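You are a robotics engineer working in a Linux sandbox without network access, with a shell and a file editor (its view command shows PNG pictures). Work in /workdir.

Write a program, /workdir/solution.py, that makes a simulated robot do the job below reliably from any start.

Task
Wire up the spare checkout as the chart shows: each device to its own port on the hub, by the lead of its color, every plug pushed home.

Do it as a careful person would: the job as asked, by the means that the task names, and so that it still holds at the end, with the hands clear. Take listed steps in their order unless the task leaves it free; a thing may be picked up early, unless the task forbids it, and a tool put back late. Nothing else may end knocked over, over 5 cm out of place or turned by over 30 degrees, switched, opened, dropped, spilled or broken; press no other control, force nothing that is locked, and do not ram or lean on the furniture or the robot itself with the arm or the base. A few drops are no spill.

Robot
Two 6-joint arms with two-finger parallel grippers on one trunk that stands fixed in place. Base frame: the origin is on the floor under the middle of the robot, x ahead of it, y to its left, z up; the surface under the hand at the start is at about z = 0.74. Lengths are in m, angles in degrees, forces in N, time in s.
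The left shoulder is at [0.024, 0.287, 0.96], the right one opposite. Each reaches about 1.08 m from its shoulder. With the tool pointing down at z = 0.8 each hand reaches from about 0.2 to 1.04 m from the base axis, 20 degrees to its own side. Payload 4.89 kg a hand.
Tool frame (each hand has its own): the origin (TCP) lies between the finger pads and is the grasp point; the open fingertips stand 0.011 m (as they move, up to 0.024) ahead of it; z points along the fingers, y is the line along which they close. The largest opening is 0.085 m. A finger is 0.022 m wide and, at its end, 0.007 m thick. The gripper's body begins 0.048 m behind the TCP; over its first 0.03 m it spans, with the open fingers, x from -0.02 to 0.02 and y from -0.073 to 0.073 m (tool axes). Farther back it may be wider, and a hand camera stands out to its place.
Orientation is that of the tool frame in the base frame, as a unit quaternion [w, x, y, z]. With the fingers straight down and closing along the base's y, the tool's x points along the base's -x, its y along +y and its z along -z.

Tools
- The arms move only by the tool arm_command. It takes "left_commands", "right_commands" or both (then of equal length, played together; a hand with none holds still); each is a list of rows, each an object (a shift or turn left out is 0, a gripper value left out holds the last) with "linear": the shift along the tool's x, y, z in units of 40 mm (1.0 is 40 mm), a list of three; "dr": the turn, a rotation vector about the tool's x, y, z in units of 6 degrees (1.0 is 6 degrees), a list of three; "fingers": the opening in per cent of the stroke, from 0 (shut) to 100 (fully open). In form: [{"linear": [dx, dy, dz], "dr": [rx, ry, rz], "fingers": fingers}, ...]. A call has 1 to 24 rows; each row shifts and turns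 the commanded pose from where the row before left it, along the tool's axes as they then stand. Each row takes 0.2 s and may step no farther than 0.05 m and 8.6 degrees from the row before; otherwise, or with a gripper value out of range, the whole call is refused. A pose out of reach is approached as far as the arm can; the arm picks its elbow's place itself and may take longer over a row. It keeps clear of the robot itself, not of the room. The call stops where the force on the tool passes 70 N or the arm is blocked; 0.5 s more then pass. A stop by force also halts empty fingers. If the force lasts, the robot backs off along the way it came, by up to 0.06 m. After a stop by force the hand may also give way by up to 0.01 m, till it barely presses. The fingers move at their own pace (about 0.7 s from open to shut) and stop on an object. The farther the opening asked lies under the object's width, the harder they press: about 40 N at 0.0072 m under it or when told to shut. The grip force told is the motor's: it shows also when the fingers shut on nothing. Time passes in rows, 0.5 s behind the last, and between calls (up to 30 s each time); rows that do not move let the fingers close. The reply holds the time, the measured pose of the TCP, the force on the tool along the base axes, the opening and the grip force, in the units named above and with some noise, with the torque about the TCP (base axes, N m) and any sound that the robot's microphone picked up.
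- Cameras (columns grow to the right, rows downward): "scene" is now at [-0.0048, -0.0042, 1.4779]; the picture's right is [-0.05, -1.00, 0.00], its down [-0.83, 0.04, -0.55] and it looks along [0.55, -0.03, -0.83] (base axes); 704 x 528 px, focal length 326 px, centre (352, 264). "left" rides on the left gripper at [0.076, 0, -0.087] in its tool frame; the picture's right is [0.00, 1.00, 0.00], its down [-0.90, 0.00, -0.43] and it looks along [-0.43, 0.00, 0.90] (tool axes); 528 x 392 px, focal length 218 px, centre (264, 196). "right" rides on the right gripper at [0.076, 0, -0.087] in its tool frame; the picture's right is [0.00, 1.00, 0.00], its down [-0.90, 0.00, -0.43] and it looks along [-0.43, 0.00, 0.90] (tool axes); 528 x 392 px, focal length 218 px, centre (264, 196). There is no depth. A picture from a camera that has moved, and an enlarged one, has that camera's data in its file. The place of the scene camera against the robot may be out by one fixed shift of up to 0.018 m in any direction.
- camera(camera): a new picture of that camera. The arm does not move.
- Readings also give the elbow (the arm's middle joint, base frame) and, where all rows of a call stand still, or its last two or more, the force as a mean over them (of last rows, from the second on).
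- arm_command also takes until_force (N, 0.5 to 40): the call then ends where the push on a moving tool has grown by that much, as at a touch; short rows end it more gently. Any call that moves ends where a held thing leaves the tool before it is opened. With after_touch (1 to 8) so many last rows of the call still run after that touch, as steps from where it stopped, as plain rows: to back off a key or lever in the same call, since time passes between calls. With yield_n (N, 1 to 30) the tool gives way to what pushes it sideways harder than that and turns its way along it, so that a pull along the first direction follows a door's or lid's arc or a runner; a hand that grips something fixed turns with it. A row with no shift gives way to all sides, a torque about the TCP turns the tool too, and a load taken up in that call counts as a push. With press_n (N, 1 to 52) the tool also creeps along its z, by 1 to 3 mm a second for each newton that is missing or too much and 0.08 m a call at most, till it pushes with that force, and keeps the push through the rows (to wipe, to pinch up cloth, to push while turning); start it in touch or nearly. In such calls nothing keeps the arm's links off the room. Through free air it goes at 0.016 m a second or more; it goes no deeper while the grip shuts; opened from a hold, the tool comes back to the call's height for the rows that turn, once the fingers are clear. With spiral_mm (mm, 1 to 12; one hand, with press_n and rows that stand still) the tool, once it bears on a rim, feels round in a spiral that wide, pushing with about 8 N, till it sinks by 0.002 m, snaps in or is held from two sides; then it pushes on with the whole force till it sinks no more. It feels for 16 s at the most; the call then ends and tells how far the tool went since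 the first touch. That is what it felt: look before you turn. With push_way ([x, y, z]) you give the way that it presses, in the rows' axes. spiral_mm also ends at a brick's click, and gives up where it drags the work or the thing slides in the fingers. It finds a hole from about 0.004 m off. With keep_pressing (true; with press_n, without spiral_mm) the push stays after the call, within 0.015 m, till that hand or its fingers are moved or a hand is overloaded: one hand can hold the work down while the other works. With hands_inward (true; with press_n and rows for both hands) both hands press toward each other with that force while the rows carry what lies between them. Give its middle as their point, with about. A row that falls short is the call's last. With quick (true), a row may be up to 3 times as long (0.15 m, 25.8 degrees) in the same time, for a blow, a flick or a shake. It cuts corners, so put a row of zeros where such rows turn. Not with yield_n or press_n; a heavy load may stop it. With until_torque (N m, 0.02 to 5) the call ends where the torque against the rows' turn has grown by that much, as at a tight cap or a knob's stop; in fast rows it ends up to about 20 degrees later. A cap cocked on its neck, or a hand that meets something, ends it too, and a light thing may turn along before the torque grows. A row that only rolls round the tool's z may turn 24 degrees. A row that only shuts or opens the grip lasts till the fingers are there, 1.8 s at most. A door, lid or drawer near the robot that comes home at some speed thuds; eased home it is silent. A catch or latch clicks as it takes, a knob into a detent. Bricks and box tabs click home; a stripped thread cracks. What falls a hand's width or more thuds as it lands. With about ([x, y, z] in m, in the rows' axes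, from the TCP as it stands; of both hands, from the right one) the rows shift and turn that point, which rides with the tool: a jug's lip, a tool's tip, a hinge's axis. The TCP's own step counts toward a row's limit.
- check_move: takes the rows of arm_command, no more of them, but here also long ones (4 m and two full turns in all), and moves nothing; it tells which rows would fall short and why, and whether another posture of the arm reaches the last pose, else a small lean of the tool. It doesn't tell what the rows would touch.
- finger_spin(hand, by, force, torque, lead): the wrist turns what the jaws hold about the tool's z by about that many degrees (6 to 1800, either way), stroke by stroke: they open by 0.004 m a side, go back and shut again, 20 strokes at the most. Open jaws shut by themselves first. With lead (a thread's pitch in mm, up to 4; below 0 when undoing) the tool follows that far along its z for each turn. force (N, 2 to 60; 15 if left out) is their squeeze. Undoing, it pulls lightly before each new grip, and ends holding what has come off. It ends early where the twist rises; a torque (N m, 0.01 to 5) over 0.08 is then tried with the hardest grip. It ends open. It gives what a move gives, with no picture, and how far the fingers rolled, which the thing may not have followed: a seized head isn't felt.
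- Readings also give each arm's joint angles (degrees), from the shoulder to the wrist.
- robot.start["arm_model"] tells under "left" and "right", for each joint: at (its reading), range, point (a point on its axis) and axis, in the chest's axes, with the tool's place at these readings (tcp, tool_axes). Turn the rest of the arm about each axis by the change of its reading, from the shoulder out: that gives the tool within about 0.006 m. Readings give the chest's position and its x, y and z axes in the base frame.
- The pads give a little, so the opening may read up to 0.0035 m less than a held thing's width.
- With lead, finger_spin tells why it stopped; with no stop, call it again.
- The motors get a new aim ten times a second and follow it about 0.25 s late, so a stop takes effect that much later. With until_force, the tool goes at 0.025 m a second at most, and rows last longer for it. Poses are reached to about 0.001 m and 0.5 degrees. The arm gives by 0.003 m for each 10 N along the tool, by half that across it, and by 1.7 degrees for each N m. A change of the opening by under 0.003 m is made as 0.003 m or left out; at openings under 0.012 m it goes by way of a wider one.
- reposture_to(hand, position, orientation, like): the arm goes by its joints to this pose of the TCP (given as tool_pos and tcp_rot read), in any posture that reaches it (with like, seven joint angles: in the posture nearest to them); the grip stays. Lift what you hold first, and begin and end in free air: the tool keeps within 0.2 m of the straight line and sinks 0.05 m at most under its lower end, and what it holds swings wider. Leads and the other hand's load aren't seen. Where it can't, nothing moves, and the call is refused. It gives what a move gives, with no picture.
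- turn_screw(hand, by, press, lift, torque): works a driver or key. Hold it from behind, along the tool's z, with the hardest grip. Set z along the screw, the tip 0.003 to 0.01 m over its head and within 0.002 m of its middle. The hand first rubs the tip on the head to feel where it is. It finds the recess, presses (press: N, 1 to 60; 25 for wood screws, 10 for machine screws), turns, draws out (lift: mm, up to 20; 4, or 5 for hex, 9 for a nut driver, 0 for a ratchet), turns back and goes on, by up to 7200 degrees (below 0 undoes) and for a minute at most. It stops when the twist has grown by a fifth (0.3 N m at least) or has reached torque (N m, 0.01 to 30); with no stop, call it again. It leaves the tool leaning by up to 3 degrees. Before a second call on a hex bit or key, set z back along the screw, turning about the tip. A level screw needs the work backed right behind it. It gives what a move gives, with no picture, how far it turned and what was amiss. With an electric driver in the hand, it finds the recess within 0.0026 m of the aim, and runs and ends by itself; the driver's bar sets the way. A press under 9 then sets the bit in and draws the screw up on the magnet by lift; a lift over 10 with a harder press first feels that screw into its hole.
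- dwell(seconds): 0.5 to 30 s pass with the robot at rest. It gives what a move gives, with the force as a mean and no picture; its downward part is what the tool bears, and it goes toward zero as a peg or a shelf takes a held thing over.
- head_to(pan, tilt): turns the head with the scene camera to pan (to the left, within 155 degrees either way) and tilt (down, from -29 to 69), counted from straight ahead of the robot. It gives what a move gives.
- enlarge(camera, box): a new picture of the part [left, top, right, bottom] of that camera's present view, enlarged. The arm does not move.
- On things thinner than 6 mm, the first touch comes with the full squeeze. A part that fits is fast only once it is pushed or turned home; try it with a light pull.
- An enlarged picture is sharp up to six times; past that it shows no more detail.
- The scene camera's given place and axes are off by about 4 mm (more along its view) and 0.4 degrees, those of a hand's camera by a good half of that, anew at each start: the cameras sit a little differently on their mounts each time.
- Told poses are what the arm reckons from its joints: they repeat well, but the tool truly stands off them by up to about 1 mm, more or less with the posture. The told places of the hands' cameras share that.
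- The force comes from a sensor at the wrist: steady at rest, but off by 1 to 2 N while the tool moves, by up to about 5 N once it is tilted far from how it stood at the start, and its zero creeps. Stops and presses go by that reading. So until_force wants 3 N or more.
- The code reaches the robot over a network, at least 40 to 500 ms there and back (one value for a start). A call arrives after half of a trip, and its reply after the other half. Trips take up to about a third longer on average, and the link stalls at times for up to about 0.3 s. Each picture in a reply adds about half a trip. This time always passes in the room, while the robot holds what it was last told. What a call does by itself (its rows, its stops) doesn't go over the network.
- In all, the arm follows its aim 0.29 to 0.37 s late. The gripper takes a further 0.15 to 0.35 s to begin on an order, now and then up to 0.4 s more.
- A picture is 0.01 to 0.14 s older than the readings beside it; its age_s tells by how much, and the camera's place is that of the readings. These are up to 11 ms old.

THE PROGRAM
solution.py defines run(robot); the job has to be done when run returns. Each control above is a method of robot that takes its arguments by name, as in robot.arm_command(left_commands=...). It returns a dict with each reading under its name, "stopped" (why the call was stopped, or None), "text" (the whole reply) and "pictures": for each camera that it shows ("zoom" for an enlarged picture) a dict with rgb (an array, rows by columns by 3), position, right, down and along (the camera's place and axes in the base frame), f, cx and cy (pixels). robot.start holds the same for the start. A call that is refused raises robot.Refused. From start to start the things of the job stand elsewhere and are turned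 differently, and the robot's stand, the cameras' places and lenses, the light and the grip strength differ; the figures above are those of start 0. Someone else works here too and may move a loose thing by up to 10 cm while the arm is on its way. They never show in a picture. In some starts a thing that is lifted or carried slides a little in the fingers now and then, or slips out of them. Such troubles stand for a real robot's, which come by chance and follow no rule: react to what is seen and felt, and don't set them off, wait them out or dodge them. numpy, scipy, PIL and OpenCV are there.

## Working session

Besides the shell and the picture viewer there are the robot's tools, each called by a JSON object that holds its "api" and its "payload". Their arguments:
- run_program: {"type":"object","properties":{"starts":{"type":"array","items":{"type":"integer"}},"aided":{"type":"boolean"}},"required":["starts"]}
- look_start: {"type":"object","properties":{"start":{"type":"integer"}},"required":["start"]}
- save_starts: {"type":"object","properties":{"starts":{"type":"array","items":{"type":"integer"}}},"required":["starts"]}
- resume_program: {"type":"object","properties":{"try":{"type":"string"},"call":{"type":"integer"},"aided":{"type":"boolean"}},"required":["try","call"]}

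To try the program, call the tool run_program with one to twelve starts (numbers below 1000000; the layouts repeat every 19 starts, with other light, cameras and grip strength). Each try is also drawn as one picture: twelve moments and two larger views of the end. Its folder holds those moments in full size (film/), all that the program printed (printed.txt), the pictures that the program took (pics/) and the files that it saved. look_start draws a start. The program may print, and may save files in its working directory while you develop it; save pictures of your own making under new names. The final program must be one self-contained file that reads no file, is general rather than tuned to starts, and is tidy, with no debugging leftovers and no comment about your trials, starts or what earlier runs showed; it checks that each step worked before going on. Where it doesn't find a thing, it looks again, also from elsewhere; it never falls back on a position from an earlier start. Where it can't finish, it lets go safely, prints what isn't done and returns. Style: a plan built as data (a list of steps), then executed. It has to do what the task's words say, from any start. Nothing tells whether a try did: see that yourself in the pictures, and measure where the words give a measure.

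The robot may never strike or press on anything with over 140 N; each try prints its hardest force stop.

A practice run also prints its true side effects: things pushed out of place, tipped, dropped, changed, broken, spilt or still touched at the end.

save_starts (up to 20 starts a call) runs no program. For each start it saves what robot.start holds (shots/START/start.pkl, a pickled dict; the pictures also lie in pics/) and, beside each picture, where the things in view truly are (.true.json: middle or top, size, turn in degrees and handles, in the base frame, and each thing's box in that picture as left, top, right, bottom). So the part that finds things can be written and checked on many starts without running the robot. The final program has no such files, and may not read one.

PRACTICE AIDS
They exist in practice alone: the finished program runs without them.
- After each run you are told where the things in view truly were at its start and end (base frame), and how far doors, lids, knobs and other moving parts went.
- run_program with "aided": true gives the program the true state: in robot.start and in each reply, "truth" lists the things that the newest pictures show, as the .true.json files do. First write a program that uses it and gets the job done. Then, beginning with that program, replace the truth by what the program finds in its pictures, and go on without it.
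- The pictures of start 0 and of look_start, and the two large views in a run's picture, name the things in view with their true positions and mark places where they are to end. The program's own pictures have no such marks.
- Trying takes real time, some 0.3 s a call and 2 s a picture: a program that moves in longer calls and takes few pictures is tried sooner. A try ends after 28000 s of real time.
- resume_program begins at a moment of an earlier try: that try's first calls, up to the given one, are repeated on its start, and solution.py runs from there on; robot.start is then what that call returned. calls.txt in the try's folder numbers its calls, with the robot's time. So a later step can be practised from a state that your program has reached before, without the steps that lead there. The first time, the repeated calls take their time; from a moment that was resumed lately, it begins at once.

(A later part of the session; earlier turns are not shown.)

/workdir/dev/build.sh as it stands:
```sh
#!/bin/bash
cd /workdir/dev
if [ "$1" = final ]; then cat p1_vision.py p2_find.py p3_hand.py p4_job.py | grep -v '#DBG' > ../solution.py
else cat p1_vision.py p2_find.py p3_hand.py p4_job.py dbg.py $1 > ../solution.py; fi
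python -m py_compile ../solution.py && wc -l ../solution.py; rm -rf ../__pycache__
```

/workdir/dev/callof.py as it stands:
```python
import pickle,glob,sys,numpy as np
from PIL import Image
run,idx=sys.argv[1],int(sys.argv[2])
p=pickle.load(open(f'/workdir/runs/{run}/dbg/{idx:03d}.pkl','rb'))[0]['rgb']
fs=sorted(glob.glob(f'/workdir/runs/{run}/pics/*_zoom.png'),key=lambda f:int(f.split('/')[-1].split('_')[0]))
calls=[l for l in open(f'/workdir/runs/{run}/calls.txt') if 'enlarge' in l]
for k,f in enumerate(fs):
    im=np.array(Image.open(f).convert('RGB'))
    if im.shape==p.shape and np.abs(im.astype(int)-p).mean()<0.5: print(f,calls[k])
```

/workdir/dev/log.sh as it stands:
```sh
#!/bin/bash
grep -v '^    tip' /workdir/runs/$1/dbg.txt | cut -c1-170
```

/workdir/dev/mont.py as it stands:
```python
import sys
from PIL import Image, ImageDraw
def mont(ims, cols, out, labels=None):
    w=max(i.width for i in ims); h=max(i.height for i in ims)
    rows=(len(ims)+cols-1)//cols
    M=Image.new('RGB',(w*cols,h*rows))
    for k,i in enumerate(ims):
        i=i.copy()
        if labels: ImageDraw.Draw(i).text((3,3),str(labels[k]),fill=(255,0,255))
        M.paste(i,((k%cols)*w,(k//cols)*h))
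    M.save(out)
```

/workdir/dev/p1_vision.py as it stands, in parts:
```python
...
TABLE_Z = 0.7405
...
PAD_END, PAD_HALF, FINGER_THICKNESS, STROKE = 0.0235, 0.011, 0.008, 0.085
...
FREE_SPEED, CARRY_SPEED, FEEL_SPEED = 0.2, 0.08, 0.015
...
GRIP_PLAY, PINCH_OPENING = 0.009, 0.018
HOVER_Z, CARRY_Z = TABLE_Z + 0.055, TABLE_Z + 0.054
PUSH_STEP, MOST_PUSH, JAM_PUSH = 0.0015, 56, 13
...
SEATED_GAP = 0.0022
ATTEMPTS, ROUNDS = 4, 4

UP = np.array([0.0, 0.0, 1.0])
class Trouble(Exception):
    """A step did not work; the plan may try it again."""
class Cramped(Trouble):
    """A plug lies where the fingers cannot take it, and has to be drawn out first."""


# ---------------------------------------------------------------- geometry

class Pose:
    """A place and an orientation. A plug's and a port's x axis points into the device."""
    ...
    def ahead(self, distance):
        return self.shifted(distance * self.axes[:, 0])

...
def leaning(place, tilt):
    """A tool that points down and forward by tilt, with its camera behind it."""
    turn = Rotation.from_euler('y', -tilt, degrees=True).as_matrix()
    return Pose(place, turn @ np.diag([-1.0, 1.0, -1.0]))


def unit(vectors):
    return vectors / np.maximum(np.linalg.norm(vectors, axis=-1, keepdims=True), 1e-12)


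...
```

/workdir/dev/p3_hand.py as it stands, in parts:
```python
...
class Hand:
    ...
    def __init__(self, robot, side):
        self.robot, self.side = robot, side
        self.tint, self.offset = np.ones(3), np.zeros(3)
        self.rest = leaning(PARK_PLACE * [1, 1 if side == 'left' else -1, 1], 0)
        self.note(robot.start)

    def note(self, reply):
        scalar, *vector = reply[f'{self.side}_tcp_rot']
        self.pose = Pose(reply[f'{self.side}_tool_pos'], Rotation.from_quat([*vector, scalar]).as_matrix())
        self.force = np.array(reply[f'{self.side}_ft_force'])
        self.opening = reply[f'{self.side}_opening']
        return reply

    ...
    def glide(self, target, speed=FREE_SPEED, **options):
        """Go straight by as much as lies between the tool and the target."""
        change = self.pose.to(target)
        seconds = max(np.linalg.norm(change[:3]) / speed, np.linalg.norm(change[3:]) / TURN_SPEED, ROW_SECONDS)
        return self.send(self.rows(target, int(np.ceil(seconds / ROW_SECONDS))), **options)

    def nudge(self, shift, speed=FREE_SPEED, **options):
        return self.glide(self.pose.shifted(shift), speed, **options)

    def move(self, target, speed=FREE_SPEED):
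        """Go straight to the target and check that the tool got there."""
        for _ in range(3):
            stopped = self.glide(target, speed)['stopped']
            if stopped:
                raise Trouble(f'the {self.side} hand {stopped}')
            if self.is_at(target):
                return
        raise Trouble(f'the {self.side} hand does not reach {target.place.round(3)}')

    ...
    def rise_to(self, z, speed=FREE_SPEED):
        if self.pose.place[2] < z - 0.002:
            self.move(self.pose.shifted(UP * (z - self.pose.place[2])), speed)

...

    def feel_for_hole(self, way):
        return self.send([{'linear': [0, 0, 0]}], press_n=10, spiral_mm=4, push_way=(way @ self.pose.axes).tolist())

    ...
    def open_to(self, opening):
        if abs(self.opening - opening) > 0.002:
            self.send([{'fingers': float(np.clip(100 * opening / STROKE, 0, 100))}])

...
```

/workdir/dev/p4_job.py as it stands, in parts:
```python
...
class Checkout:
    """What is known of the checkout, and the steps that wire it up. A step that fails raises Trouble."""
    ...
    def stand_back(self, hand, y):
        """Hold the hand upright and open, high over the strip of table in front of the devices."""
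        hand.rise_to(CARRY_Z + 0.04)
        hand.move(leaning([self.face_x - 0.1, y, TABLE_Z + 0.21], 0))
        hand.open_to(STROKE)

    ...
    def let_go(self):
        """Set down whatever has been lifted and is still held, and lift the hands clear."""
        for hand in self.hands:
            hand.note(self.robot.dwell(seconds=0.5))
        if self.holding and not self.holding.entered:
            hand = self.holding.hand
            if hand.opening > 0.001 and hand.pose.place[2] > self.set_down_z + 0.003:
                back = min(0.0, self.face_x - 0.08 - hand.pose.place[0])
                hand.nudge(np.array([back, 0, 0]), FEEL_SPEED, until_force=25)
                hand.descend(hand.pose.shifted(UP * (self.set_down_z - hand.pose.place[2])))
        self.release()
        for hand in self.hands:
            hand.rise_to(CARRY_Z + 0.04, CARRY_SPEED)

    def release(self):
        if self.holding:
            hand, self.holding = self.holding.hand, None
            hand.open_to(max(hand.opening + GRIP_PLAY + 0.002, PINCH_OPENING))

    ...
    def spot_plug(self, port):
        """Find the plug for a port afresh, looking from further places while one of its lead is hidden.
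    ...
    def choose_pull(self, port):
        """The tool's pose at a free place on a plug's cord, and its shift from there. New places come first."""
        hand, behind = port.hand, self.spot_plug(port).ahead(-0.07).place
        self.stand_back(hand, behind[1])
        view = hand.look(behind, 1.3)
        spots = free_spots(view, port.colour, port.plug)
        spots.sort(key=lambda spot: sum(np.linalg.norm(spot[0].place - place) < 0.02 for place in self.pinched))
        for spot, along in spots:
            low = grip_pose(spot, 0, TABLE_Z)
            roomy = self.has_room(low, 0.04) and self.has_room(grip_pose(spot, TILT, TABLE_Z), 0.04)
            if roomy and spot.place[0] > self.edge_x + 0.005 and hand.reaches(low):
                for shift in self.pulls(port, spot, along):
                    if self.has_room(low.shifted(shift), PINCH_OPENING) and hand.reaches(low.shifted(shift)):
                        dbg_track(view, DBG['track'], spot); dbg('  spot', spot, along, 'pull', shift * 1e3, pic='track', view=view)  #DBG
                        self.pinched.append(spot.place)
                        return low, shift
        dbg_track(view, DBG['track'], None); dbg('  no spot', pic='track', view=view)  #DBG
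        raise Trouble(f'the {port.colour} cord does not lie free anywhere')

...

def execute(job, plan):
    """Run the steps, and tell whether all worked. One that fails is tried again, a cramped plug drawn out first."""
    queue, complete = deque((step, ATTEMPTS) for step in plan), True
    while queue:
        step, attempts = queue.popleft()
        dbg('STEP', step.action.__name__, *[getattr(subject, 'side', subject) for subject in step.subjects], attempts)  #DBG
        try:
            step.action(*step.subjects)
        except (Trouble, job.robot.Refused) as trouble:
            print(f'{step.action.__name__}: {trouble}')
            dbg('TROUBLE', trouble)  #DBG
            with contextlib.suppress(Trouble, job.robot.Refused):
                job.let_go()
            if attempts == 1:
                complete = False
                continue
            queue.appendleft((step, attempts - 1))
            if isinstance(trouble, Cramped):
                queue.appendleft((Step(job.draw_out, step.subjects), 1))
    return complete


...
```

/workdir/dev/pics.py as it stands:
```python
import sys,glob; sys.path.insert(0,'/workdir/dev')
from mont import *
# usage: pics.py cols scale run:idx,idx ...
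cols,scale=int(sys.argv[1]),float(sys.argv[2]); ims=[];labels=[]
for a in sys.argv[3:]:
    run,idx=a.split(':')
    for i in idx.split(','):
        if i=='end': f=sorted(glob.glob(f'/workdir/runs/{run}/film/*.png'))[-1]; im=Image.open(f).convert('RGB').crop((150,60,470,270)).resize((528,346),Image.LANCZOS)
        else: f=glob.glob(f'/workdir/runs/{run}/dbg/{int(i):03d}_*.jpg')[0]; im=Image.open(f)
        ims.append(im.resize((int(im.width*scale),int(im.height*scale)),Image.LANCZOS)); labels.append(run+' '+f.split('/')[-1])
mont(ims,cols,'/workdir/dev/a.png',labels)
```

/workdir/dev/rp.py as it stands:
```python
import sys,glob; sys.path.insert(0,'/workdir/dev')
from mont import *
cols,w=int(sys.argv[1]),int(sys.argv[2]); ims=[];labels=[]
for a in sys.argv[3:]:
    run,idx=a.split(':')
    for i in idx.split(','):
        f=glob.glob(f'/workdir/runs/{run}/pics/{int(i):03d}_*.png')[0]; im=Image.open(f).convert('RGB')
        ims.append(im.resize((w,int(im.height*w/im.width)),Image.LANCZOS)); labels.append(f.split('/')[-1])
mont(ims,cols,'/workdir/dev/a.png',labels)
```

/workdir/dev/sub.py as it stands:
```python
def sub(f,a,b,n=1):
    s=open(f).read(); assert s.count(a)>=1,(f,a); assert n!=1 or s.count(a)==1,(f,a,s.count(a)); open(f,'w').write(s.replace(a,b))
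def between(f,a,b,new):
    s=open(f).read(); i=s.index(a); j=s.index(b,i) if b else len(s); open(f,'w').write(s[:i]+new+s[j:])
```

{"api": "run_program", "payload": {"starts": [34,53,29,43]}}

```text
start 34: the program ran to its end; ended at 1307 s after 987 calls; force stops 0; side effects: none; picture: runs/022_start34/film.png
truly, at the start (base frame, m): green lead middle [0.362, 0.194, 0.744]; green plug middle [0.48, 0.183, 0.746], turned -71.0 degrees; green plug middle [0.446, 0.281, 0.746], turned -69.0 degrees; blue lead middle [0.344, 0.128, 0.743]; blue plug middle [0.41, 0.029, 0.746], turned -121.0 degrees; blue plug middle [0.464, 0.117, 0.746], turned -119.0 degrees; yellow lead middle [0.358, -0.099, 0.743]; yellow plug middle [0.477, -0.08, 0.747], turned -107.0 degrees; yellow plug middle [0.447, -0.18, 0.747], turned -107.0 degrees; red lead middle [0.374, -0.261, 0.743]; red plug middle [0.493, -0.26, 0.746], turned -115.0 degrees; red plug middle [0.448, -0.354, 0.746], turned -115.0 degrees; wiring chart middle [0.795, -0.07, 0.873], turned -95.0 degrees; gumball refill jar middle [0.828, 0.41, 0.815], turned -102.0 degrees
truly, at the end (base frame, m): green lead middle [0.442, 0.159, 0.766]; green plug middle [0.532, 0.049, 0.772], turned -90.0 degrees; green plug middle [0.532, 0.265, 0.772], turned -90.0 degrees; blue lead middle [0.469, 0.06, 0.764]; blue plug middle [0.532, 0.003, 0.772], turned -90.0 degrees; blue plug middle [0.532, 0.145, 0.772], turned -86.0 degrees; yellow lead middle [0.429, -0.117, 0.754]; yellow plug middle [0.534, -0.043, 0.772], turned -90.0 degrees; yellow plug middle [0.534, -0.188, 0.772], turned -90.0 degrees; red lead middle [0.437, -0.196, 0.757]; red plug middle [0.532, -0.089, 0.772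], turned -89.0 degrees; red plug middle [0.532, -0.303, 0.772], turned -90.0 degrees; machine lid middle [0.398, 0.48, 0.755], turned 90.0 degrees; globe middle [0.548, 0.505, 0.788], turned 90.0 degrees; lock knob middle [0.463, 0.61, 0.75], turned 90.0 degrees; sealing ring middle [0.343, 0.615, 0.746], turned 90.0 degrees
connect: test drop
connect: test drop
connect: the hand has no room at the red plug
connect: test drop
connect: test drop
connect: test drop
connect: the green plug does not lie flat
connect: something lies in the way of the fingers
connect: something lies in the way of the fingers
connect: another cord is caught in the fingers with the yellow plug
connect: something lies in the way of the fingers
connect: something lies in the way of the fingers
connect: something lies in the way of the fingers
connect: another cord lies on the green plug
draw_out: the green cord does not lie free anywhere
connect: another cord lies on the green plug
Done: all eight plugs are home.

start 53: the program ran to its end; ended at 812 s after 638 calls; force stops 0; side effects: none; picture: runs/022_start53/film.png
truly, at the start (base frame, m): green lead middle [0.362, 0.194, 0.744]; green plug middle [0.48, 0.183, 0.746], turned -71.0 degrees; green plug middle [0.446, 0.281, 0.746], turned -69.0 degrees; blue lead middle [0.344, 0.128, 0.743]; blue plug middle [0.41, 0.029, 0.746], turned -121.0 degrees; blue plug middle [0.464, 0.117, 0.746], turned -119.0 degrees; yellow lead middle [0.358, -0.099, 0.743]; yellow plug middle [0.477, -0.08, 0.747], turned -107.0 degrees; yellow plug middle [0.447, -0.18, 0.747], turned -107.0 degrees; red lead middle [0.374, -0.261, 0.743]; red plug middle [0.493, -0.26, 0.746], turned -115.0 degrees; red plug middle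 [0.448, -0.354, 0.746], turned -115.0 degrees; gumball refill jar middle [0.828, 0.41, 0.815], turned -102.0 degrees; wiring chart middle [0.795, -0.07, 0.873], turned -95.0 degrees; globe middle [0.548, 0.505, 0.788], turned 90.0 degrees; machine lid middle [0.398, 0.48, 0.755], turned 90.0 degrees
truly, at the end (base frame, m): green lead middle [0.436, 0.161, 0.756]; green plug middle [0.532, 0.05, 0.771], turned -94.0 degrees; green plug middle [0.532, 0.265, 0.772], turned -89.0 degrees; blue lead middle [0.429, 0.072, 0.755]; blue plug middle [0.532, 0.003, 0.772], turned -90.0 degrees; blue plug middle [0.532, 0.146, 0.772], turned -90.0 degrees; yellow lead middle [0.429, -0.116, 0.755]; yellow plug middle [0.534, -0.043, 0.772], turned -90.0 degrees; yellow plug middle [0.534, -0.188, 0.772], turned -90.0 degrees; red lead middle [0.437, -0.196, 0.758]; red plug middle [0.532, -0.089, 0.772], turned -90.0 degrees; red plug middle [0.532, -0.303, 0.772], turned -91.0 degrees; machine lid middle [0.398, 0.48, 0.755], turned 90.0 degrees; globe middle [0.548, 0.505, 0.788], turned 90.0 degrees; lock knob middle [0.463, 0.61, 0.75], turned 90.0 degrees; sealing ring middle [0.343, 0.615, 0.746], turned 90.0 degrees
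connect: test drop
connect: test drop
connect: the hand has no room at the blue plug
connect: test drop
connect: the blue plug does not lie flat
connect: test drop
Done: all eight plugs are home.

start 29: the program ran to its end; ended at 810 s after 577 calls; force stops 0; side effects: none; picture: runs/022_start29/film.png
truly, at the start (base frame, m): green lead middle [0.346, 0.083, 0.74]; green plug middle [0.465, 0.076, 0.746], turned -68.0 degrees; green plug middle [0.425, 0.172, 0.746], turned -67.0 degrees; blue lead middle [0.495, 0.045, 0.743]; blue plug middle [0.605, -0.001, 0.746], turned -87.0 degrees; blue plug middle [0.599, 0.103, 0.746], turned -87.0 degrees; yellow lead middle [0.412, -0.062, 0.743]; yellow plug middle [0.53, -0.037, 0.747], turned -103.0 degrees; yellow plug middle [0.506, -0.138, 0.747], turned -103.0 degrees; red lead middle [0.478, -0.268, 0.743]; red plug middle [0.574, -0.197, 0.746], turned -79.0 degrees; red plug middle [0.594, -0.299, 0.746], turned -79.0 degrees; machine lid middle [0.498, 0.48, 0.755], turned 90.0 degrees; globe middle [0.648, 0.505, 0.788], turned 90.0 degrees; wiring chart middle [0.909, -0.073, 0.873], turned -87.0 degrees
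truly, at the end (base frame, m): green lead middle [0.537, 0.158, 0.758]; green plug middle [0.632, 0.049, 0.772], turned -90.0 degrees; green plug middle [0.632, 0.265, 0.772], turned -90.0 degrees; blue lead middle [0.529, 0.074, 0.755]; blue plug middle [0.632, 0.003, 0.772], turned -90.0 degrees; blue plug middle [0.632, 0.146, 0.772], turned -90.0 degrees; yellow lead middle [0.529, -0.116, 0.755]; yellow plug middle [0.634, -0.043, 0.772], turned -90.0 degrees; yellow plug middle [0.634, -0.188, 0.772], turned -90.0 degrees; red lead middle [0.537, -0.196, 0.755]; red plug middle [0.632, -0.089, 0.772], turned -90.0 degrees; red plug middle [0.632, -0.303, 0.772], turned -90.0 degrees; machine lid middle [0.498, 0.48, 0.755], turned 90.0 degrees; globe middle [0.648, 0.505, 0.788], turned 90.0 degrees; sealing ring middle [0.443, 0.615, 0.746], turned 90.0 degrees; lock knob middle [0.563, 0.61, 0.75], turned 90.0 degrees
connect: test drop
connect: test drop
connect: another cord lies on the yellow plug
connect: test drop
connect: test drop
Done: all eight plugs are home.

start 43: the program ran to its end; ended at 1438 s after 1203 calls; force stops 9, the hardest at 100 N; side effects: none; picture: runs/022_start43/film.png
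truly, at the start (base frame, m): green lead middle [0.366, 0.143, 0.743]; green plug middle [0.455, 0.064, 0.746], turned -105.0 degrees; green plug middle [0.483, 0.164, 0.746], turned -105.0 degrees; blue lead middle [0.309, -0.014, 0.743]; blue plug middle [0.379, -0.111, 0.746], turned -118.0 degrees; blue plug middle [0.428, -0.019, 0.746], turned -118.0 degrees; yellow lead middle [0.386, -0.055, 0.748]; yellow plug middle [0.503, -0.043, 0.747], turned -110.0 degrees; yellow plug middle [0.467, -0.141, 0.747], turned -110.0 degrees; red lead middle [0.365, -0.243, 0.743]; red plug middle [0.478, -0.206, 0.746], turned -98.0 degrees; red plug middle [0.464, -0.309, 0.746], turned -98.0 degrees; wiring chart middle [0.807, 0.059, 0.873], turned -96.0 degrees
truly, at the end (base frame, m): green lead middle [0.437, 0.158, 0.755]; green plug middle [0.532, 0.049, 0.772], turned -91.0 degrees; green plug middle [0.532, 0.265, 0.772], turned -90.0 degrees; blue lead middle [0.424, 0.027, 0.772]; blue plug middle [0.494, -0.062, 0.748], turned -129.0 degrees; blue plug middle [0.531, 0.144, 0.774], turned -85.0 degrees; yellow lead middle [0.42, -0.067, 0.763]; yellow plug middle [0.531, -0.043, 0.772], turned -91.0 degrees; yellow plug middle [0.462, -0.116, 0.75], turned -108.0 degrees; red lead middle [0.437, -0.196, 0.756]; red plug middle [0.532, -0.089, 0.772], turned -89.0 degrees; red plug middle [0.532, -0.303, 0.772], turned -90.0 degrees; machine lid middle [0.398, 0.48, 0.755], turned 90.0 degrees; globe middle [0.548, 0.505, 0.788], turned 90.0 degrees; lock knob middle [0.463, 0.61, 0.75], turned 90.0 degrees; sealing ring middle [0.343, 0.615, 0.746], turned 90.0 degrees
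r cord lies on the yellow plug
draw_out: the yellow cord does not lie free anywhere
connect: the fingers do not shut on the yellow plug alone
connect: another cord lies on the yellow plug
connect: the fingers do not shut on the yellow plug alone
connect: another cord lies on the yellow plug
draw_out: the yellow cord does not lie free anywhere
connect: another cord lies on the yellow plug
draw_out: something lies in the way of the fingers
connect: another cord lies on the yellow plug
connect: the yellow plug does not lie flat
connect: the yellow plug does not lie flat
connect: the yellow plug does not show between the fingers
connect: the yellow plug does not lie flat
connect: the right hand stopped in row 9 (right hand): the force on the tool passed its limit at 100 N (the readings are from after the stop); the commanded pose is now the measured one
check: the right hand stopped in row 3 (right hand): the force on the tool passed its limit at 93 N (the readings are from after the stop); the commanded pose is now the measured one
check: the right hand stopped in row 2 (right hand): the force on the tool passed its limit at 93 N (the readings are from after the stop); the commanded pose is now the measured one
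check: the right hand stopped in row 1 (right hand): the force on the tool passed its limit at 78 N (the readings are from after the stop); the commanded pose is now the measured one
check: the right hand stopped in row 1 (right hand): the force on the tool passed its limit at 97 N (the readings are from after the stop); the commanded pose is now the measured one
check: the right hand stopped in row 1 (right hand): the force on the tool passed its limit at 70 N (the readings are from after the stop); the commanded pose is now the measured one
check: the right hand stopped in row 1 (right hand): the force on the tool passed its limit at 76 N (the readings are from after the stop); the commanded pose is now the measured one
check: the right hand stopped in row 1 (right hand): the force on the tool passed its limit at 72 N (the readings are from after the stop); the commanded pose is now the measured one
check: the right hand stopped in row 1 (right hand): the force on the tool passed its limit at 92 N (the readings are from after the stop); the commanded pose is now the measured one
check: the right hand does not reach [ 0.447 -0.083  0.95 ]
Not done: no plug is home in the blue port of the hub, the yellow port of the hub, the yellow port of the device.
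```

```bash
cd /workdir; dev/log.sh 022_start43 | grep 'STEP\|TROUBLE\|spot\|pinch\|examine\|DROP\|shut\|limit\|hidden' | grep -v 'measure\|calibrate\|STEP check' | sed 's/STEP //; s/the force on the tool passed its limit//; s/(the readings are from after the//' | cut -c1-125 | tail -112
```

```text
examine yellow [484.9 90.0 746.8 | -0.9 -0.4 -64.1] 1 0 <68>
  shut 0.016 [-0.80 -0.90 1.60]
connect the yellow port of the device 4
examine yellow [443.6 -7.5 746.9 | -1.2 -0.3 -29.3] 0.75 0.08469 <73>
TROUBLE another cord lies on the yellow plug
draw_out the yellow port of the device 1
  no spot <75>
TROUBLE the yellow cord does not lie free anywhere
connect the yellow port of the device 3
examine yellow [443.9 -7.7 746.8 | -1.3 -0.2 -29.3] 0.7579 0.08341 <77>
TROUBLE another cord lies on the yellow plug
draw_out the yellow port of the device 1
  no spot <79>
TROUBLE the yellow cord does not lie free anywhere
connect the yellow port of the device 2
examine yellow [443.9 -7.5 747.0 | -1.2 -0.3 -29.3] 0.7604 0.08302 <81>
TROUBLE another cord lies on the yellow plug
draw_out the yellow port of the device 1
  no spot <83>
TROUBLE the yellow cord does not lie free anywhere
connect the yellow port of the device 1
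examine yellow [444.0 -7.5 746.8 | -1.2 -0.5 -29.4] 0.7553 0.08312 <85>
TROUBLE another cord lies on the yellow plug
connect the green port of the device 4
examine green [514.3 268.0 744.7 | -2.4 -0.6 34.0] 0.9762 0 <99>
  shut 0.0181 [0.00 -0.70 -0.80]
connect the yellow port of the device 4
examine yellow [444.2 -7.6 746.8 | -1.1 -0.6 -29.3] 0.7604 0.0835 <105>
TROUBLE another cord lies on the yellow plug
draw_out the yellow port of the device 1
  no spot <107>
TROUBLE the yellow cord does not lie free anywhere
connect the yellow port of the device 3
examine yellow [443.8 -7.6 746.8 | -1.1 -0.5 -29.2] 0.7579 0.07963 <109>
  shut 0.0177 [-1.00 -1.70 6.80]
TROUBLE the fingers do not shut on the yellow plug alone
draw_out the yellow port of the device 1
  spot [356.1 44.5 742.5 | 0.0 0.0 -61.5] 0.108 pull [44.29 98.50 0.00] <111>
  pinch 0.0025 [-0.10 -0.50 1.20]
connect the yellow port of the device 2
examine yellow [410.3 17.9 746.3 | 5.4 0.2 -65.0] 0.7157 0.1302 <113>
TROUBLE another cord lies on the yellow plug
draw_out the yellow port of the device 1
  spot [359.2 125.2 742.5 | 0.0 0.0 -55.5] 0.12 pull [74.29 50.80 0.00] <115>
  pinch 0.0029 [-0.80 -0.90 1.10]
connect the yellow port of the device 1
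examine yellow [427.9 24.2 745.8 | 5.3 2.1 -58.3] 0.7255 0.04888 <117>
  shut 0.0141 [-0.50 -0.40 2.20]
  shut 0.0141 [-0.80 -0.80 0.90]
TROUBLE the fingers do not shut on the yellow plug alone
connect the yellow port of the device 4
examine yellow [429.2 25.4 747.0 | 5.2 -1.7 -58.4] 0.6429 0.2343 <130>
TROUBLE another cord lies on the yellow plug
draw_out the yellow port of the device 1
  no spot <133>
TROUBLE the yellow cord does not lie free anywhere
connect the yellow port of the device 3
examine yellow [429.8 26.3 745.8 | 3.6 -1.3 -58.2] 0.6569 0.2418 <136>
TROUBLE another cord lies on the yellow plug
draw_out the yellow port of the device 1
  spot [377.0 112.6 742.5 | 0.0 0.0 -51.0] 0.104 pull [79.13 67.48 0.00] <139>
TROUBLE something lies in the way of the fingers
connect the yellow port of the device 2
examine yellow [429.2 26.3 747.4 | 6.6 -1.2 -55.7] 0.6535 0.236 <142>
TROUBLE another cord lies on the yellow plug
draw_out the yellow port of the device 1
  spot [390.0 86.1 742.5 | 0.0 0.0 -62.5] 0.072 pull [-39.74 60.04 0.00] <145>
  pinch 0.0029 [-0.70 -0.50 1.50]
connect the yellow port of the device 1
examine yellow [456.5 58.7 749.3 | 6.0 -0.8 -9.0] 0.5851 0.1532 <147>
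TROUBLE the yellow plug does not lie flat
connect the yellow port of the device 4
examine yellow [456.6 58.7 749.3 | 6.2 -1.2 -9.0] 0.5957 0.1522 <159>
TROUBLE the yellow plug does not lie flat
draw_out the yellow port of the device 1
  spot [372.2 71.4 742.5 | 0.0 0.0 -12.0] 0.084 pull [-72.51 -42.41 0.00] <161>
  pinch 0.0021 [-0.50 -1.10 1.10]
connect the yellow port of the device 3
examine yellow [419.2 63.8 753.1 | 4.7 4.4 21.8] 0.6915 0 <163>
  shut 0.0144 [-0.10 -0.80 0.90]
  shut 0.0152 [-0.80 -1.10 1.10]
  in hand: hidden <164>
  in hand: hidden <166>
TROUBLE the yellow plug does not show between the fingers
connect the yellow port of the device 2
examine yellow [461.0 -161.7 747.1 | -2.9 1.8 -27.7] 0.3723 0 <168>
TROUBLE the yellow plug does not lie flat
draw_out the yellow port of the device 1
  spot [408.2 -89.0 742.5 | 0.0 0.0 -66.5] 0.096 pull [-57.95 76.54 0.00] <170>
  pinch 0.0032 [-0.30 -0.90 0.70]
connect the yellow port of the device 1
  stopped: stopped in row 9 (right hand):  at 100 N (the readings are from after th [437.0 -113.1 887.1 | 179.2 -0.8 159.4] [
TROUBLE the right hand stopped in row 9 (right hand):  at 100 N  stop); the commanded pose is now th
  stopped: stopped in row 3 (right hand):  at 93 N  [448.1 -104.6 900.5 | 180.0 -1.4 173.5] [6.30 8.
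TROUBLE the right hand stopped in row 3 (right hand):  at 93 N  stop); the commanded pose is now the
  stopped: stopped in row 2 (right hand):  at 93 N  [450.3 -98.9 914.8 | -179.3 -0.6 178.3] [7.70 7.
TROUBLE the right hand stopped in row 2 (right hand):  at 93 N  stop); the commanded pose is now the
  stopped: stopped in row 1 (right hand):  at 78 N  [452.7 -93.6 920.9 | -179.2 0.5 179.1] [6.30 6.0
TROUBLE the right hand stopped in row 1 (right hand):  at 78 N  stop); the commanded pose is now the
  stopped: stopped in row 1 (right hand):  at 97 N  [450.8 -90.5 928.8 | -179.0 1.6 178.6] [11.70 9.
TROUBLE the right hand stopped in row 1 (right hand):  at 97 N  stop); the commanded pose is now the
  stopped: stopped in row 1 (right hand):  at 70 N  [450.5 -88.1 929.7 | -178.8 1.6 178.9] [9.60 7.6
TROUBLE the right hand stopped in row 1 (right hand):  at 70 N  stop); the commanded pose is now the
  stopped: stopped in row 1 (right hand):  at 76 N  [450.1 -85.3 930.2 | -179.1 1.3 179.0] [6.90 3.8
TROUBLE the right hand stopped in row 1 (right hand):  at 76 N  stop); the commanded pose is now the
  stopped: stopped in row 1 (right hand):  at 72 N  [449.7 -84.6 935.1 | -179.1 1.2 179.4] [10.20 6.
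TROUBLE the right hand stopped in row 1 (right hand):  at 72 N  stop); the commanded pose is now the
  stopped: stopped in row 1 (right hand):  at 92 N  [449.1 -82.8 934.9 | -179.0 1.5 179.0] [4.20 2.3
TROUBLE the right hand stopped in row 1 (right hand):  at 92 N  stop); the commanded pose is now the
TROUBLE the right hand does not reach [ 0.447 -0.083  0.95 ]
park left 4
park right 4
```

```bash
cd /workdir; python dev/pics.py 4 0.72 022_start43:72,73,75,113,147,163,164,166,167,168,170,171
```

```text
(no output)
```

View /workdir/dev/a.png

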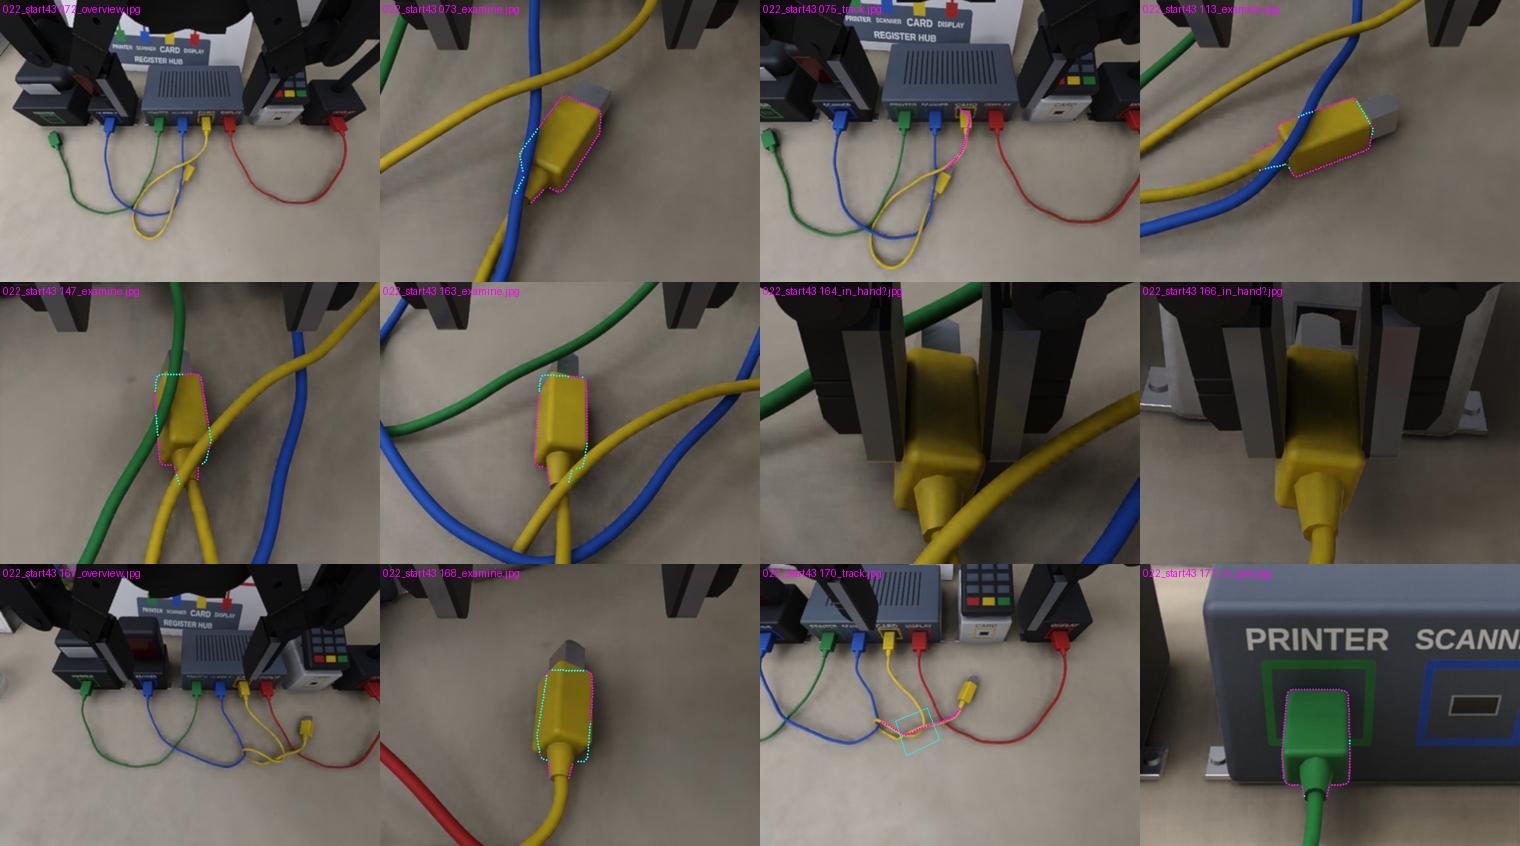

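```bash
cd /workdir; N=$(python dev/callof.py 022_start43 170 | awk 'NF{print $2}'); echo $N; sed -n "$((N)),$((N+24))p" runs/022_start43/calls.txt | tr '\n' ';'; grep -n -A14 '<170>' runs/022_start43/dbg.txt | cut -c1-220; ls runs/022_start43/pics | grep png | sort -n | tail -22 | tr '\n' ' '; python dev/callof.py 022_start43 170
```

```text
1108
1108 1322.0 s enlarge;1109 1322.2 s check_move;1110 1322.3 s check_move;1111 1325.0 s arm_command;1112 1326.9 s arm_command;1113 1330.9 s arm_command;1114 1331.8 s arm_command;1115 1333.1 s arm_command;1116 1334.0 s arm_command;1117 1337.6 s arm_command;1118 1338.7 s dwell;1119 1339.8 s dwell;1120 1340.7 s arm_command;1121 1342.4 s arm_command;1122 1345.2 s arm_command;1123 1346.9 s arm_command;1124 1347.9 s arm_command;1125 1351.1 s arm_command;1126 1352.2 s dwell;1127 1353.3 s dwell;1128 1355.6 s arm_command;1129 1356.7 s dwell;1130 1357.7 s dwell;1131 1359.5 s arm_command;1132 1360.6 s dwell;522:  spot [408.2 -89.0 742.5 | 0.0 0.0 -66.5] 0.096 pull [-57.95 76.54 0.00] <170>
523-  down [0.18 -0.74 -1.00 0.29 -0.19 -0.01] [-0.90 -1.20 1.80]
524-  pinch 0.0032 [-0.30 -0.90 0.70]
525-  stopped: stopped in row 15 (right hand): the force on the tool changed by as much as was asked; the commanded pose now  [386.7 -58.8 781.2 | 179.9 0.2 113.7] [4.20 0.10 0.20]
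526-STEP connect the yellow port of the device 1
527-  stopped: stopped in row 9 (right hand): the force on the tool passed its limit at 100 N (the readings are from after th [437.0 -113.1 887.1 | 179.2 -0.8 159.4] [6.60 8.80 -13.30]
528-TROUBLE the right hand stopped in row 9 (right hand): the force on the tool passed its limit at 100 N (the readings are from after the stop); the commanded pose is now the measured one
529-STEP check the green port of the device 4
530-  stopped: stopped in row 3 (right hand): the force on the tool passed its limit at 93 N (the readings are from after the [448.1 -104.6 900.5 | 180.0 -1.4 173.5] [6.30 8.10 -18.40]
531-TROUBLE the right hand stopped in row 3 (right hand): the force on the tool passed its limit at 93 N (the readings are from after the stop); the commanded pose is now the measured one
532-STEP check the green port of the device 3
533-  stopped: stopped in row 2 (right hand): the force on the tool passed its limit at 93 N (the readings are from after the [450.3 -98.9 914.8 | -179.3 -0.6 178.3] [7.70 7.20 -18.20]
534-TROUBLE the right hand stopped in row 2 (right hand): the force on the tool passed its limit at 93 N (the readings are from after the stop); the commanded pose is now the measured one
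535-STEP check the green port of the device 2
536-  stopped: stopped in row 1 (right hand): the force on the tool passed its limit at 78 N (the readings are from after the [452.7 -93.6 920.9 | -179.2 0.5 179.1] [6.30 6.00 -15.40]
1090_zoom.png 1097_zoom.png 1100_zoom.png 1121_zoom.png 1126_zoom.png 1137_zoom.png 1142_zoom.png 1145_zoom.png 1155_zoom.png 1160_zoom.png 1167_zoom.png 1170_zoom.png 1230_zoom.png 1233_zoom.png 1236_zoom.png 1239_zoom.png 1248_zoom.png 1251_zoom.png 1254_zoom.png 1257_zoom.png 1260_zoom.png 1263_zoom.png /workdir/runs/022_start43/pics/1170_zoom.png 1108 1322.0 s enlarge
```

```bash
cd /workdir; cat > dev/x_probe.py <<'E'


def run(robot):
    job = Checkout(robot); hand = job.hands[1]
    def show(tag, r=None):
        r = hand.note(robot.dwell(seconds=0.5))
        print(tag, hand.pose.place * 1e3, hand.force, hand.opening)
        robot.enlarge(camera='right', box=[114, 130, 414, 353])
    show('before release')
    hand.open_to(PINCH_OPENING); show('released')
    for k in range(4):
        hand.nudge(UP * 0.02, CARRY_SPEED); show('up')
E
dev/build.sh x_probe.py
```

```text
1213 ../solution.py
```

{"api": "resume_program", "payload": {"try": "022_start43", "call": 1121}}

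```text
start 43: the program ran to its end; ended at 1357 s after 17 calls; force stops 0; side effects: card lead is still touched; picture: runs/023_start43/film.png
truly, at the start (base frame, m): green lead middle [0.366, 0.143, 0.743]; green plug middle [0.455, 0.064, 0.746], turned -105.0 degrees; green plug middle [0.483, 0.164, 0.746], turned -105.0 degrees; blue lead middle [0.309, -0.014, 0.743]; blue plug middle [0.379, -0.111, 0.746], turned -118.0 degrees; blue plug middle [0.428, -0.019, 0.746], turned -118.0 degrees; yellow lead middle [0.386, -0.055, 0.748]; yellow plug middle [0.503, -0.043, 0.747], turned -110.0 degrees; yellow plug middle [0.467, -0.141, 0.747], turned -110.0 degrees; red lead middle [0.365, -0.243, 0.743]; red plug middle [0.478, -0.206, 0.746], turned -98.0 degrees; red plug middle [0.464, -0.309, 0.746], turned -98.0 degrees; wiring chart middle [0.807, 0.059, 0.873], turned -96.0 degrees
truly, at the end (base frame, m): green lead middle [0.437, 0.158, 0.755]; green plug middle [0.532, 0.049, 0.772], turned -91.0 degrees; green plug middle [0.532, 0.265, 0.772], turned -90.0 degrees; blue lead middle [0.44, 0.045, 0.783]; blue plug middle [0.532, 0.003, 0.772], turned -90.0 degrees; blue plug middle [0.532, 0.145, 0.772], turned -86.0 degrees; yellow lead middle [0.417, -0.053, 0.814]; yellow plug middle [0.534, -0.044, 0.773], turned -88.0 degrees; yellow plug middle [0.437, -0.113, 0.769], turned -80.0 degrees; red lead middle [0.438, -0.185, 0.774]; red plug middle [0.532, -0.089, 0.772], turned -90.0 degrees; red plug middle [0.532, -0.303, 0.772], turned -90.0 degrees; machine lid middle [0.398, 0.48, 0.755], turned 90.0 degrees; globe middle [0.548, 0.505, 0.788], turned 90.0 degrees; lock knob middle [0.463, 0.61, 0.75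], turned 90.0 degrees; sealing ring middle [0.343, 0.615, 0.746], turned 90.0 degrees
before release [387.  -58.7 767.5] [5.4 0.7 1.8] 0.0032
released [388.6 -58.2 768.3] [ 0.2 -1.8  1.2] 0.0184
up [385.1 -60.  786.7] [-1.2 -0.4  0.6] 0.0184
up [384.9 -59.9 806.2] [-0.4 -0.8 -0.1] 0.0184
up [385.3 -60.1 826. ] [0.5 0.  0.6] 0.0184
up [386.4 -59.7 845.8] [ 6.4  0.3 -3.3] 0.0192
```

```bash
cd /workdir; L=$(ls runs/023_start43/pics | grep zoom.png | sort -n | tail -6 | cut -d_ -f1 | sed 's/^0*//' | tr '\n' ',' | sed 's/,$//'); python dev/rp.py 3 480 023_start43:$L
```

```text
(no output)
```

View /workdir/dev/a.png

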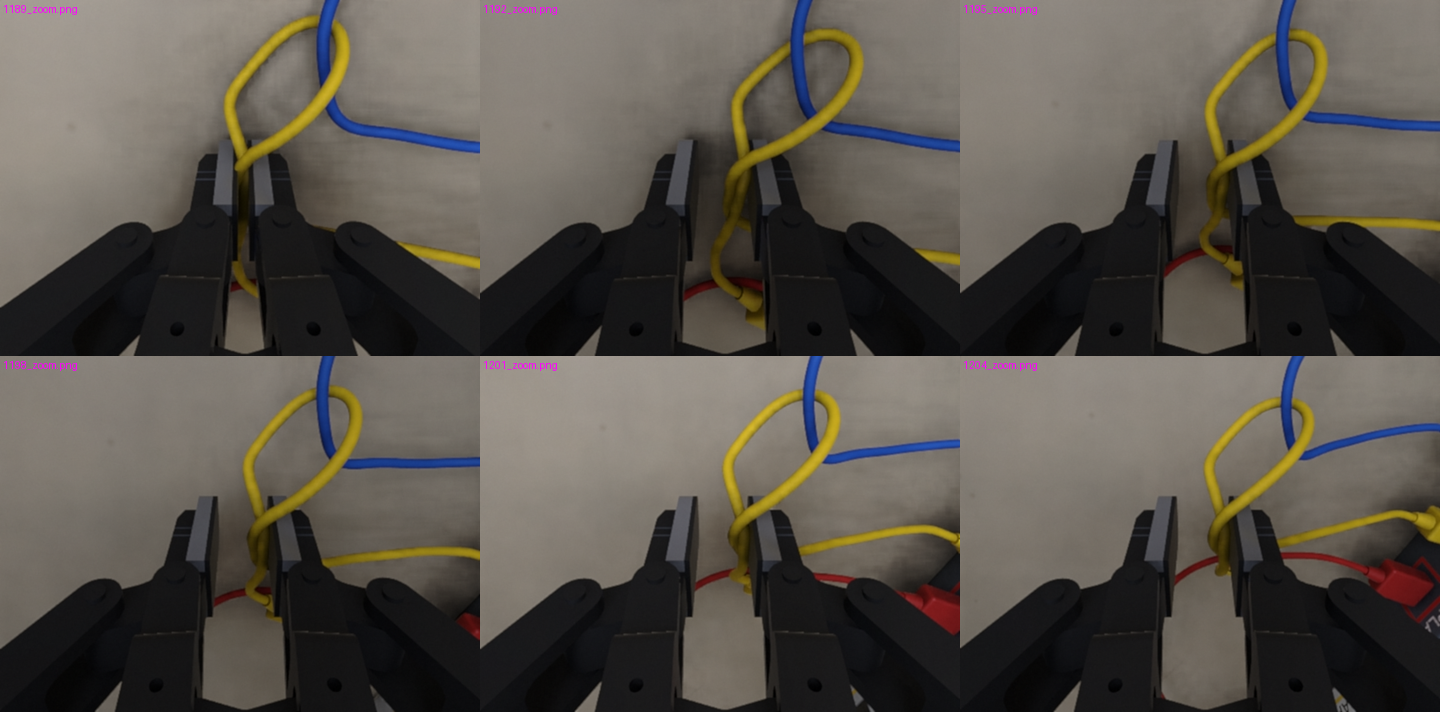

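```bash
cd /workdir; cat > dev/x_probe.py <<'E'


def run(robot):
    job = Checkout(robot); hand = job.hands[1]
    def show(tag, r=None):
        hand.note(robot.dwell(seconds=0.5))
        print(tag, hand.pose.place * 1e3, hand.force, hand.opening, r and r['stopped'])
        robot.enlarge(camera='right', box=[114, 130, 414, 353])
    hand.open_to(PINCH_OPENING)
    hand.rise_to(CARRY_Z + 0.04, CARRY_SPEED); show('up')
    hand.open_to(STROKE); show('open')
    for k in range(4):
        r = hand.nudge(UP * (TABLE_Z + 0.21 - hand.pose.place[2]), 0.025, until_force=4); show('rise', r)
        if not r['stopped']: break
        hand.nudge(0.03 * unit(hand.force - [0, -1, 1]), CARRY_SPEED)
        hand.open_to(0.02); hand.open_to(STROKE); show('eased')
E
dev/build.sh x_probe.py
```

```text
1217 ../solution.py
```

{"api": "resume_program", "payload": {"try": "022_start43", "call": 1121}}

```text
start 43: the program ran to its end; ended at 1359 s after 11 calls; force stops 0; side effects: none; picture: runs/024_start43/film.png
truly, at the start (base frame, m): green lead middle [0.366, 0.143, 0.743]; green plug middle [0.455, 0.064, 0.746], turned -105.0 degrees; green plug middle [0.483, 0.164, 0.746], turned -105.0 degrees; blue lead middle [0.309, -0.014, 0.743]; blue plug middle [0.379, -0.111, 0.746], turned -118.0 degrees; blue plug middle [0.428, -0.019, 0.746], turned -118.0 degrees; yellow lead middle [0.386, -0.055, 0.748]; yellow plug middle [0.503, -0.043, 0.747], turned -110.0 degrees; yellow plug middle [0.467, -0.141, 0.747], turned -110.0 degrees; red lead middle [0.365, -0.243, 0.743]; red plug middle [0.478, -0.206, 0.746], turned -98.0 degrees; red plug middle [0.464, -0.309, 0.746], turned -98.0 degrees; wiring chart middle [0.807, 0.059, 0.873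], turned -96.0 degrees
truly, at the end (base frame, m): green lead middle [0.437, 0.157, 0.755]; green plug middle [0.532, 0.049, 0.772], turned -91.0 degrees; green plug middle [0.532, 0.265, 0.772], turned -90.0 degrees; blue lead middle [0.437, 0.048, 0.757]; blue plug middle [0.532, 0.003, 0.771], turned -90.0 degrees; blue plug middle [0.532, 0.145, 0.772], turned -86.0 degrees; yellow lead middle [0.427, -0.069, 0.761]; yellow plug middle [0.534, -0.044, 0.773], turned -88.0 degrees; yellow plug middle [0.486, -0.103, 0.752], turned -56.0 degrees; red lead middle [0.438, -0.195, 0.755]; red plug middle [0.532, -0.089, 0.772], turned -90.0 degrees; red plug middle [0.532, -0.303, 0.772], turned -90.0 degrees; machine lid middle [0.398, 0.48, 0.755], turned 90.0 degrees; globe middle [0.548, 0.505, 0.788], turned 90.0 degrees; lock knob middle [0.463, 0.61, 0.75], turned 90.0 degrees; sealing ring middle [0.343, 0.615, 0.746], turned 90.0 degrees
up [388.1 -58.3 834.4] [ 0.4 -1.   0.1] 0.0184 None
open [388.1 -58.3 834.3] [-0.4 -1.1  0.9] 0.0851 None
rise [387.7 -58.6 949.3] [-1.  -0.1  0.8] 0.0851 None
```

```bash
cd /workdir/dev; python - <<'E'
from sub import *
f='p4_job.py'
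sub(f,"""        self.release()
        for hand in self.hands:
            hand.rise_to(CARRY_Z + 0.04, CARRY_SPEED)

""","""        self.release()
        for hand in self.hands:
            hand.lift_clear()

""")
sub(f,"hand.move(leaning([self.face_x - 0.1, y, TABLE_Z + 0.21], 0))","hand.move(leaning([self.face_x - 0.1, y, CLEAR_Z], 0))")
s=open(f).read(); open(f,'w').write(s.replace('CARRY_Z + 0.04','PASS_Z'))
sub(f,"hand, behind = port.hand, self.spot_plug(port).ahead(-0.07).place","hand, behind = port.hand, port.plug.ahead(-0.07).place")
sub('p1_vision.py',"HOVER_Z, CARRY_Z = TABLE_Z + 0.055, TABLE_Z + 0.054","HOVER_Z, CARRY_Z, PASS_Z, CLEAR_Z = TABLE_Z + 0.055, TABLE_Z + 0.054, TABLE_Z + 0.094, TABLE_Z + 0.21")
sub('p1_vision.py',"ATTEMPTS, ROUNDS = 4, 4","ATTEMPTS, ROUNDS, MOST_STOPS = 4, 4, 2")
sub('p1_vision.py','''has to be drawn out first."""
''','''has to be drawn out first."""


class Stuck(Exception):
    """A hand is held fast. Pulling on would do harm, so the work ends."""
''')
h='p3_hand.py'
sub(h,"""            if stopped:
                raise Trouble(f'the {self.side} hand {stopped}')
""","""            if stopped:
                self.stops += 1
                raise (Stuck if self.stops > MOST_STOPS else Trouble)(f'the {self.side} hand {stopped}')
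""")
sub(h,"self.tint, self.offset = np.ones(3), np.zeros(3)","self.tint, self.offset, self.stops = np.ones(3), np.zeros(3), 0")
sub(h,"""    def feel_for_hole(self, way):
""","""    def lift_clear(self):
        \"\"\"Lift the empty hand off the leads; open it wide to shed a cord that clings to a finger.\"\"\"
        self.rise_to(PASS_Z, CARRY_SPEED)
        for _ in range(ATTEMPTS):
            self.open_to(STROKE)
            start, rise = self.pose, CLEAR_Z - self.pose.place[2]
            if rise < 0.005 or not self.nudge(UP * rise, CARRY_SPEED, until_force=8)['stopped']:
                return
            self.glide(start, CARRY_SPEED)
            self.open_to(PINCH_OPENING)
        raise Stuck(f'a cord holds the {self.side} hand')

    def feel_for_hole(self, way):
""")
print(open(f).read()[open(f).read().index('def execute'):])
E
```

```text
def execute(job, plan):
    """Run the steps, and tell whether all worked. One that fails is tried again, a cramped plug drawn out first."""
    queue, complete = deque((step, ATTEMPTS) for step in plan), True
    while queue:
        step, attempts = queue.popleft()
        dbg('STEP', step.action.__name__, *[getattr(subject, 'side', subject) for subject in step.subjects], attempts)  #DBG
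        try:
            step.action(*step.subjects)
        except (Trouble, job.robot.Refused) as trouble:
            print(f'{step.action.__name__}: {trouble}')
            dbg('TROUBLE', trouble)  #DBG
            with contextlib.suppress(Trouble, job.robot.Refused):
                job.let_go()
            if attempts == 1:
                complete = False
                continue
            queue.appendleft((step, attempts - 1))
            if isinstance(trouble, Cramped):
                queue.appendleft((Step(job.draw_out, step.subjects), 1))
    return complete


def run(robot):
    job = Checkout(robot)
    DBG['robot'] = robot  #DBG
    if execute(job, search_plan(job)) and execute(job, survey_plan(job)):
        for _ in range(ROUNDS):
            execute(job, wiring_plan(job))
            if all(port.wired for port in job.ports):
                break
    execute(job, [Step(job.park, [hand]) for hand in job.hands])
    missing = [str(port) for port in job.ports if not port.wired]
    if not job.ports:
        print('Not done: the ports were not found, so nothing is wired.')
    elif missing:
        print('Not done: no plug is home in ' + ', '.join(missing) + '.')
    else:
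        print('Done: all eight plugs are home.')
```

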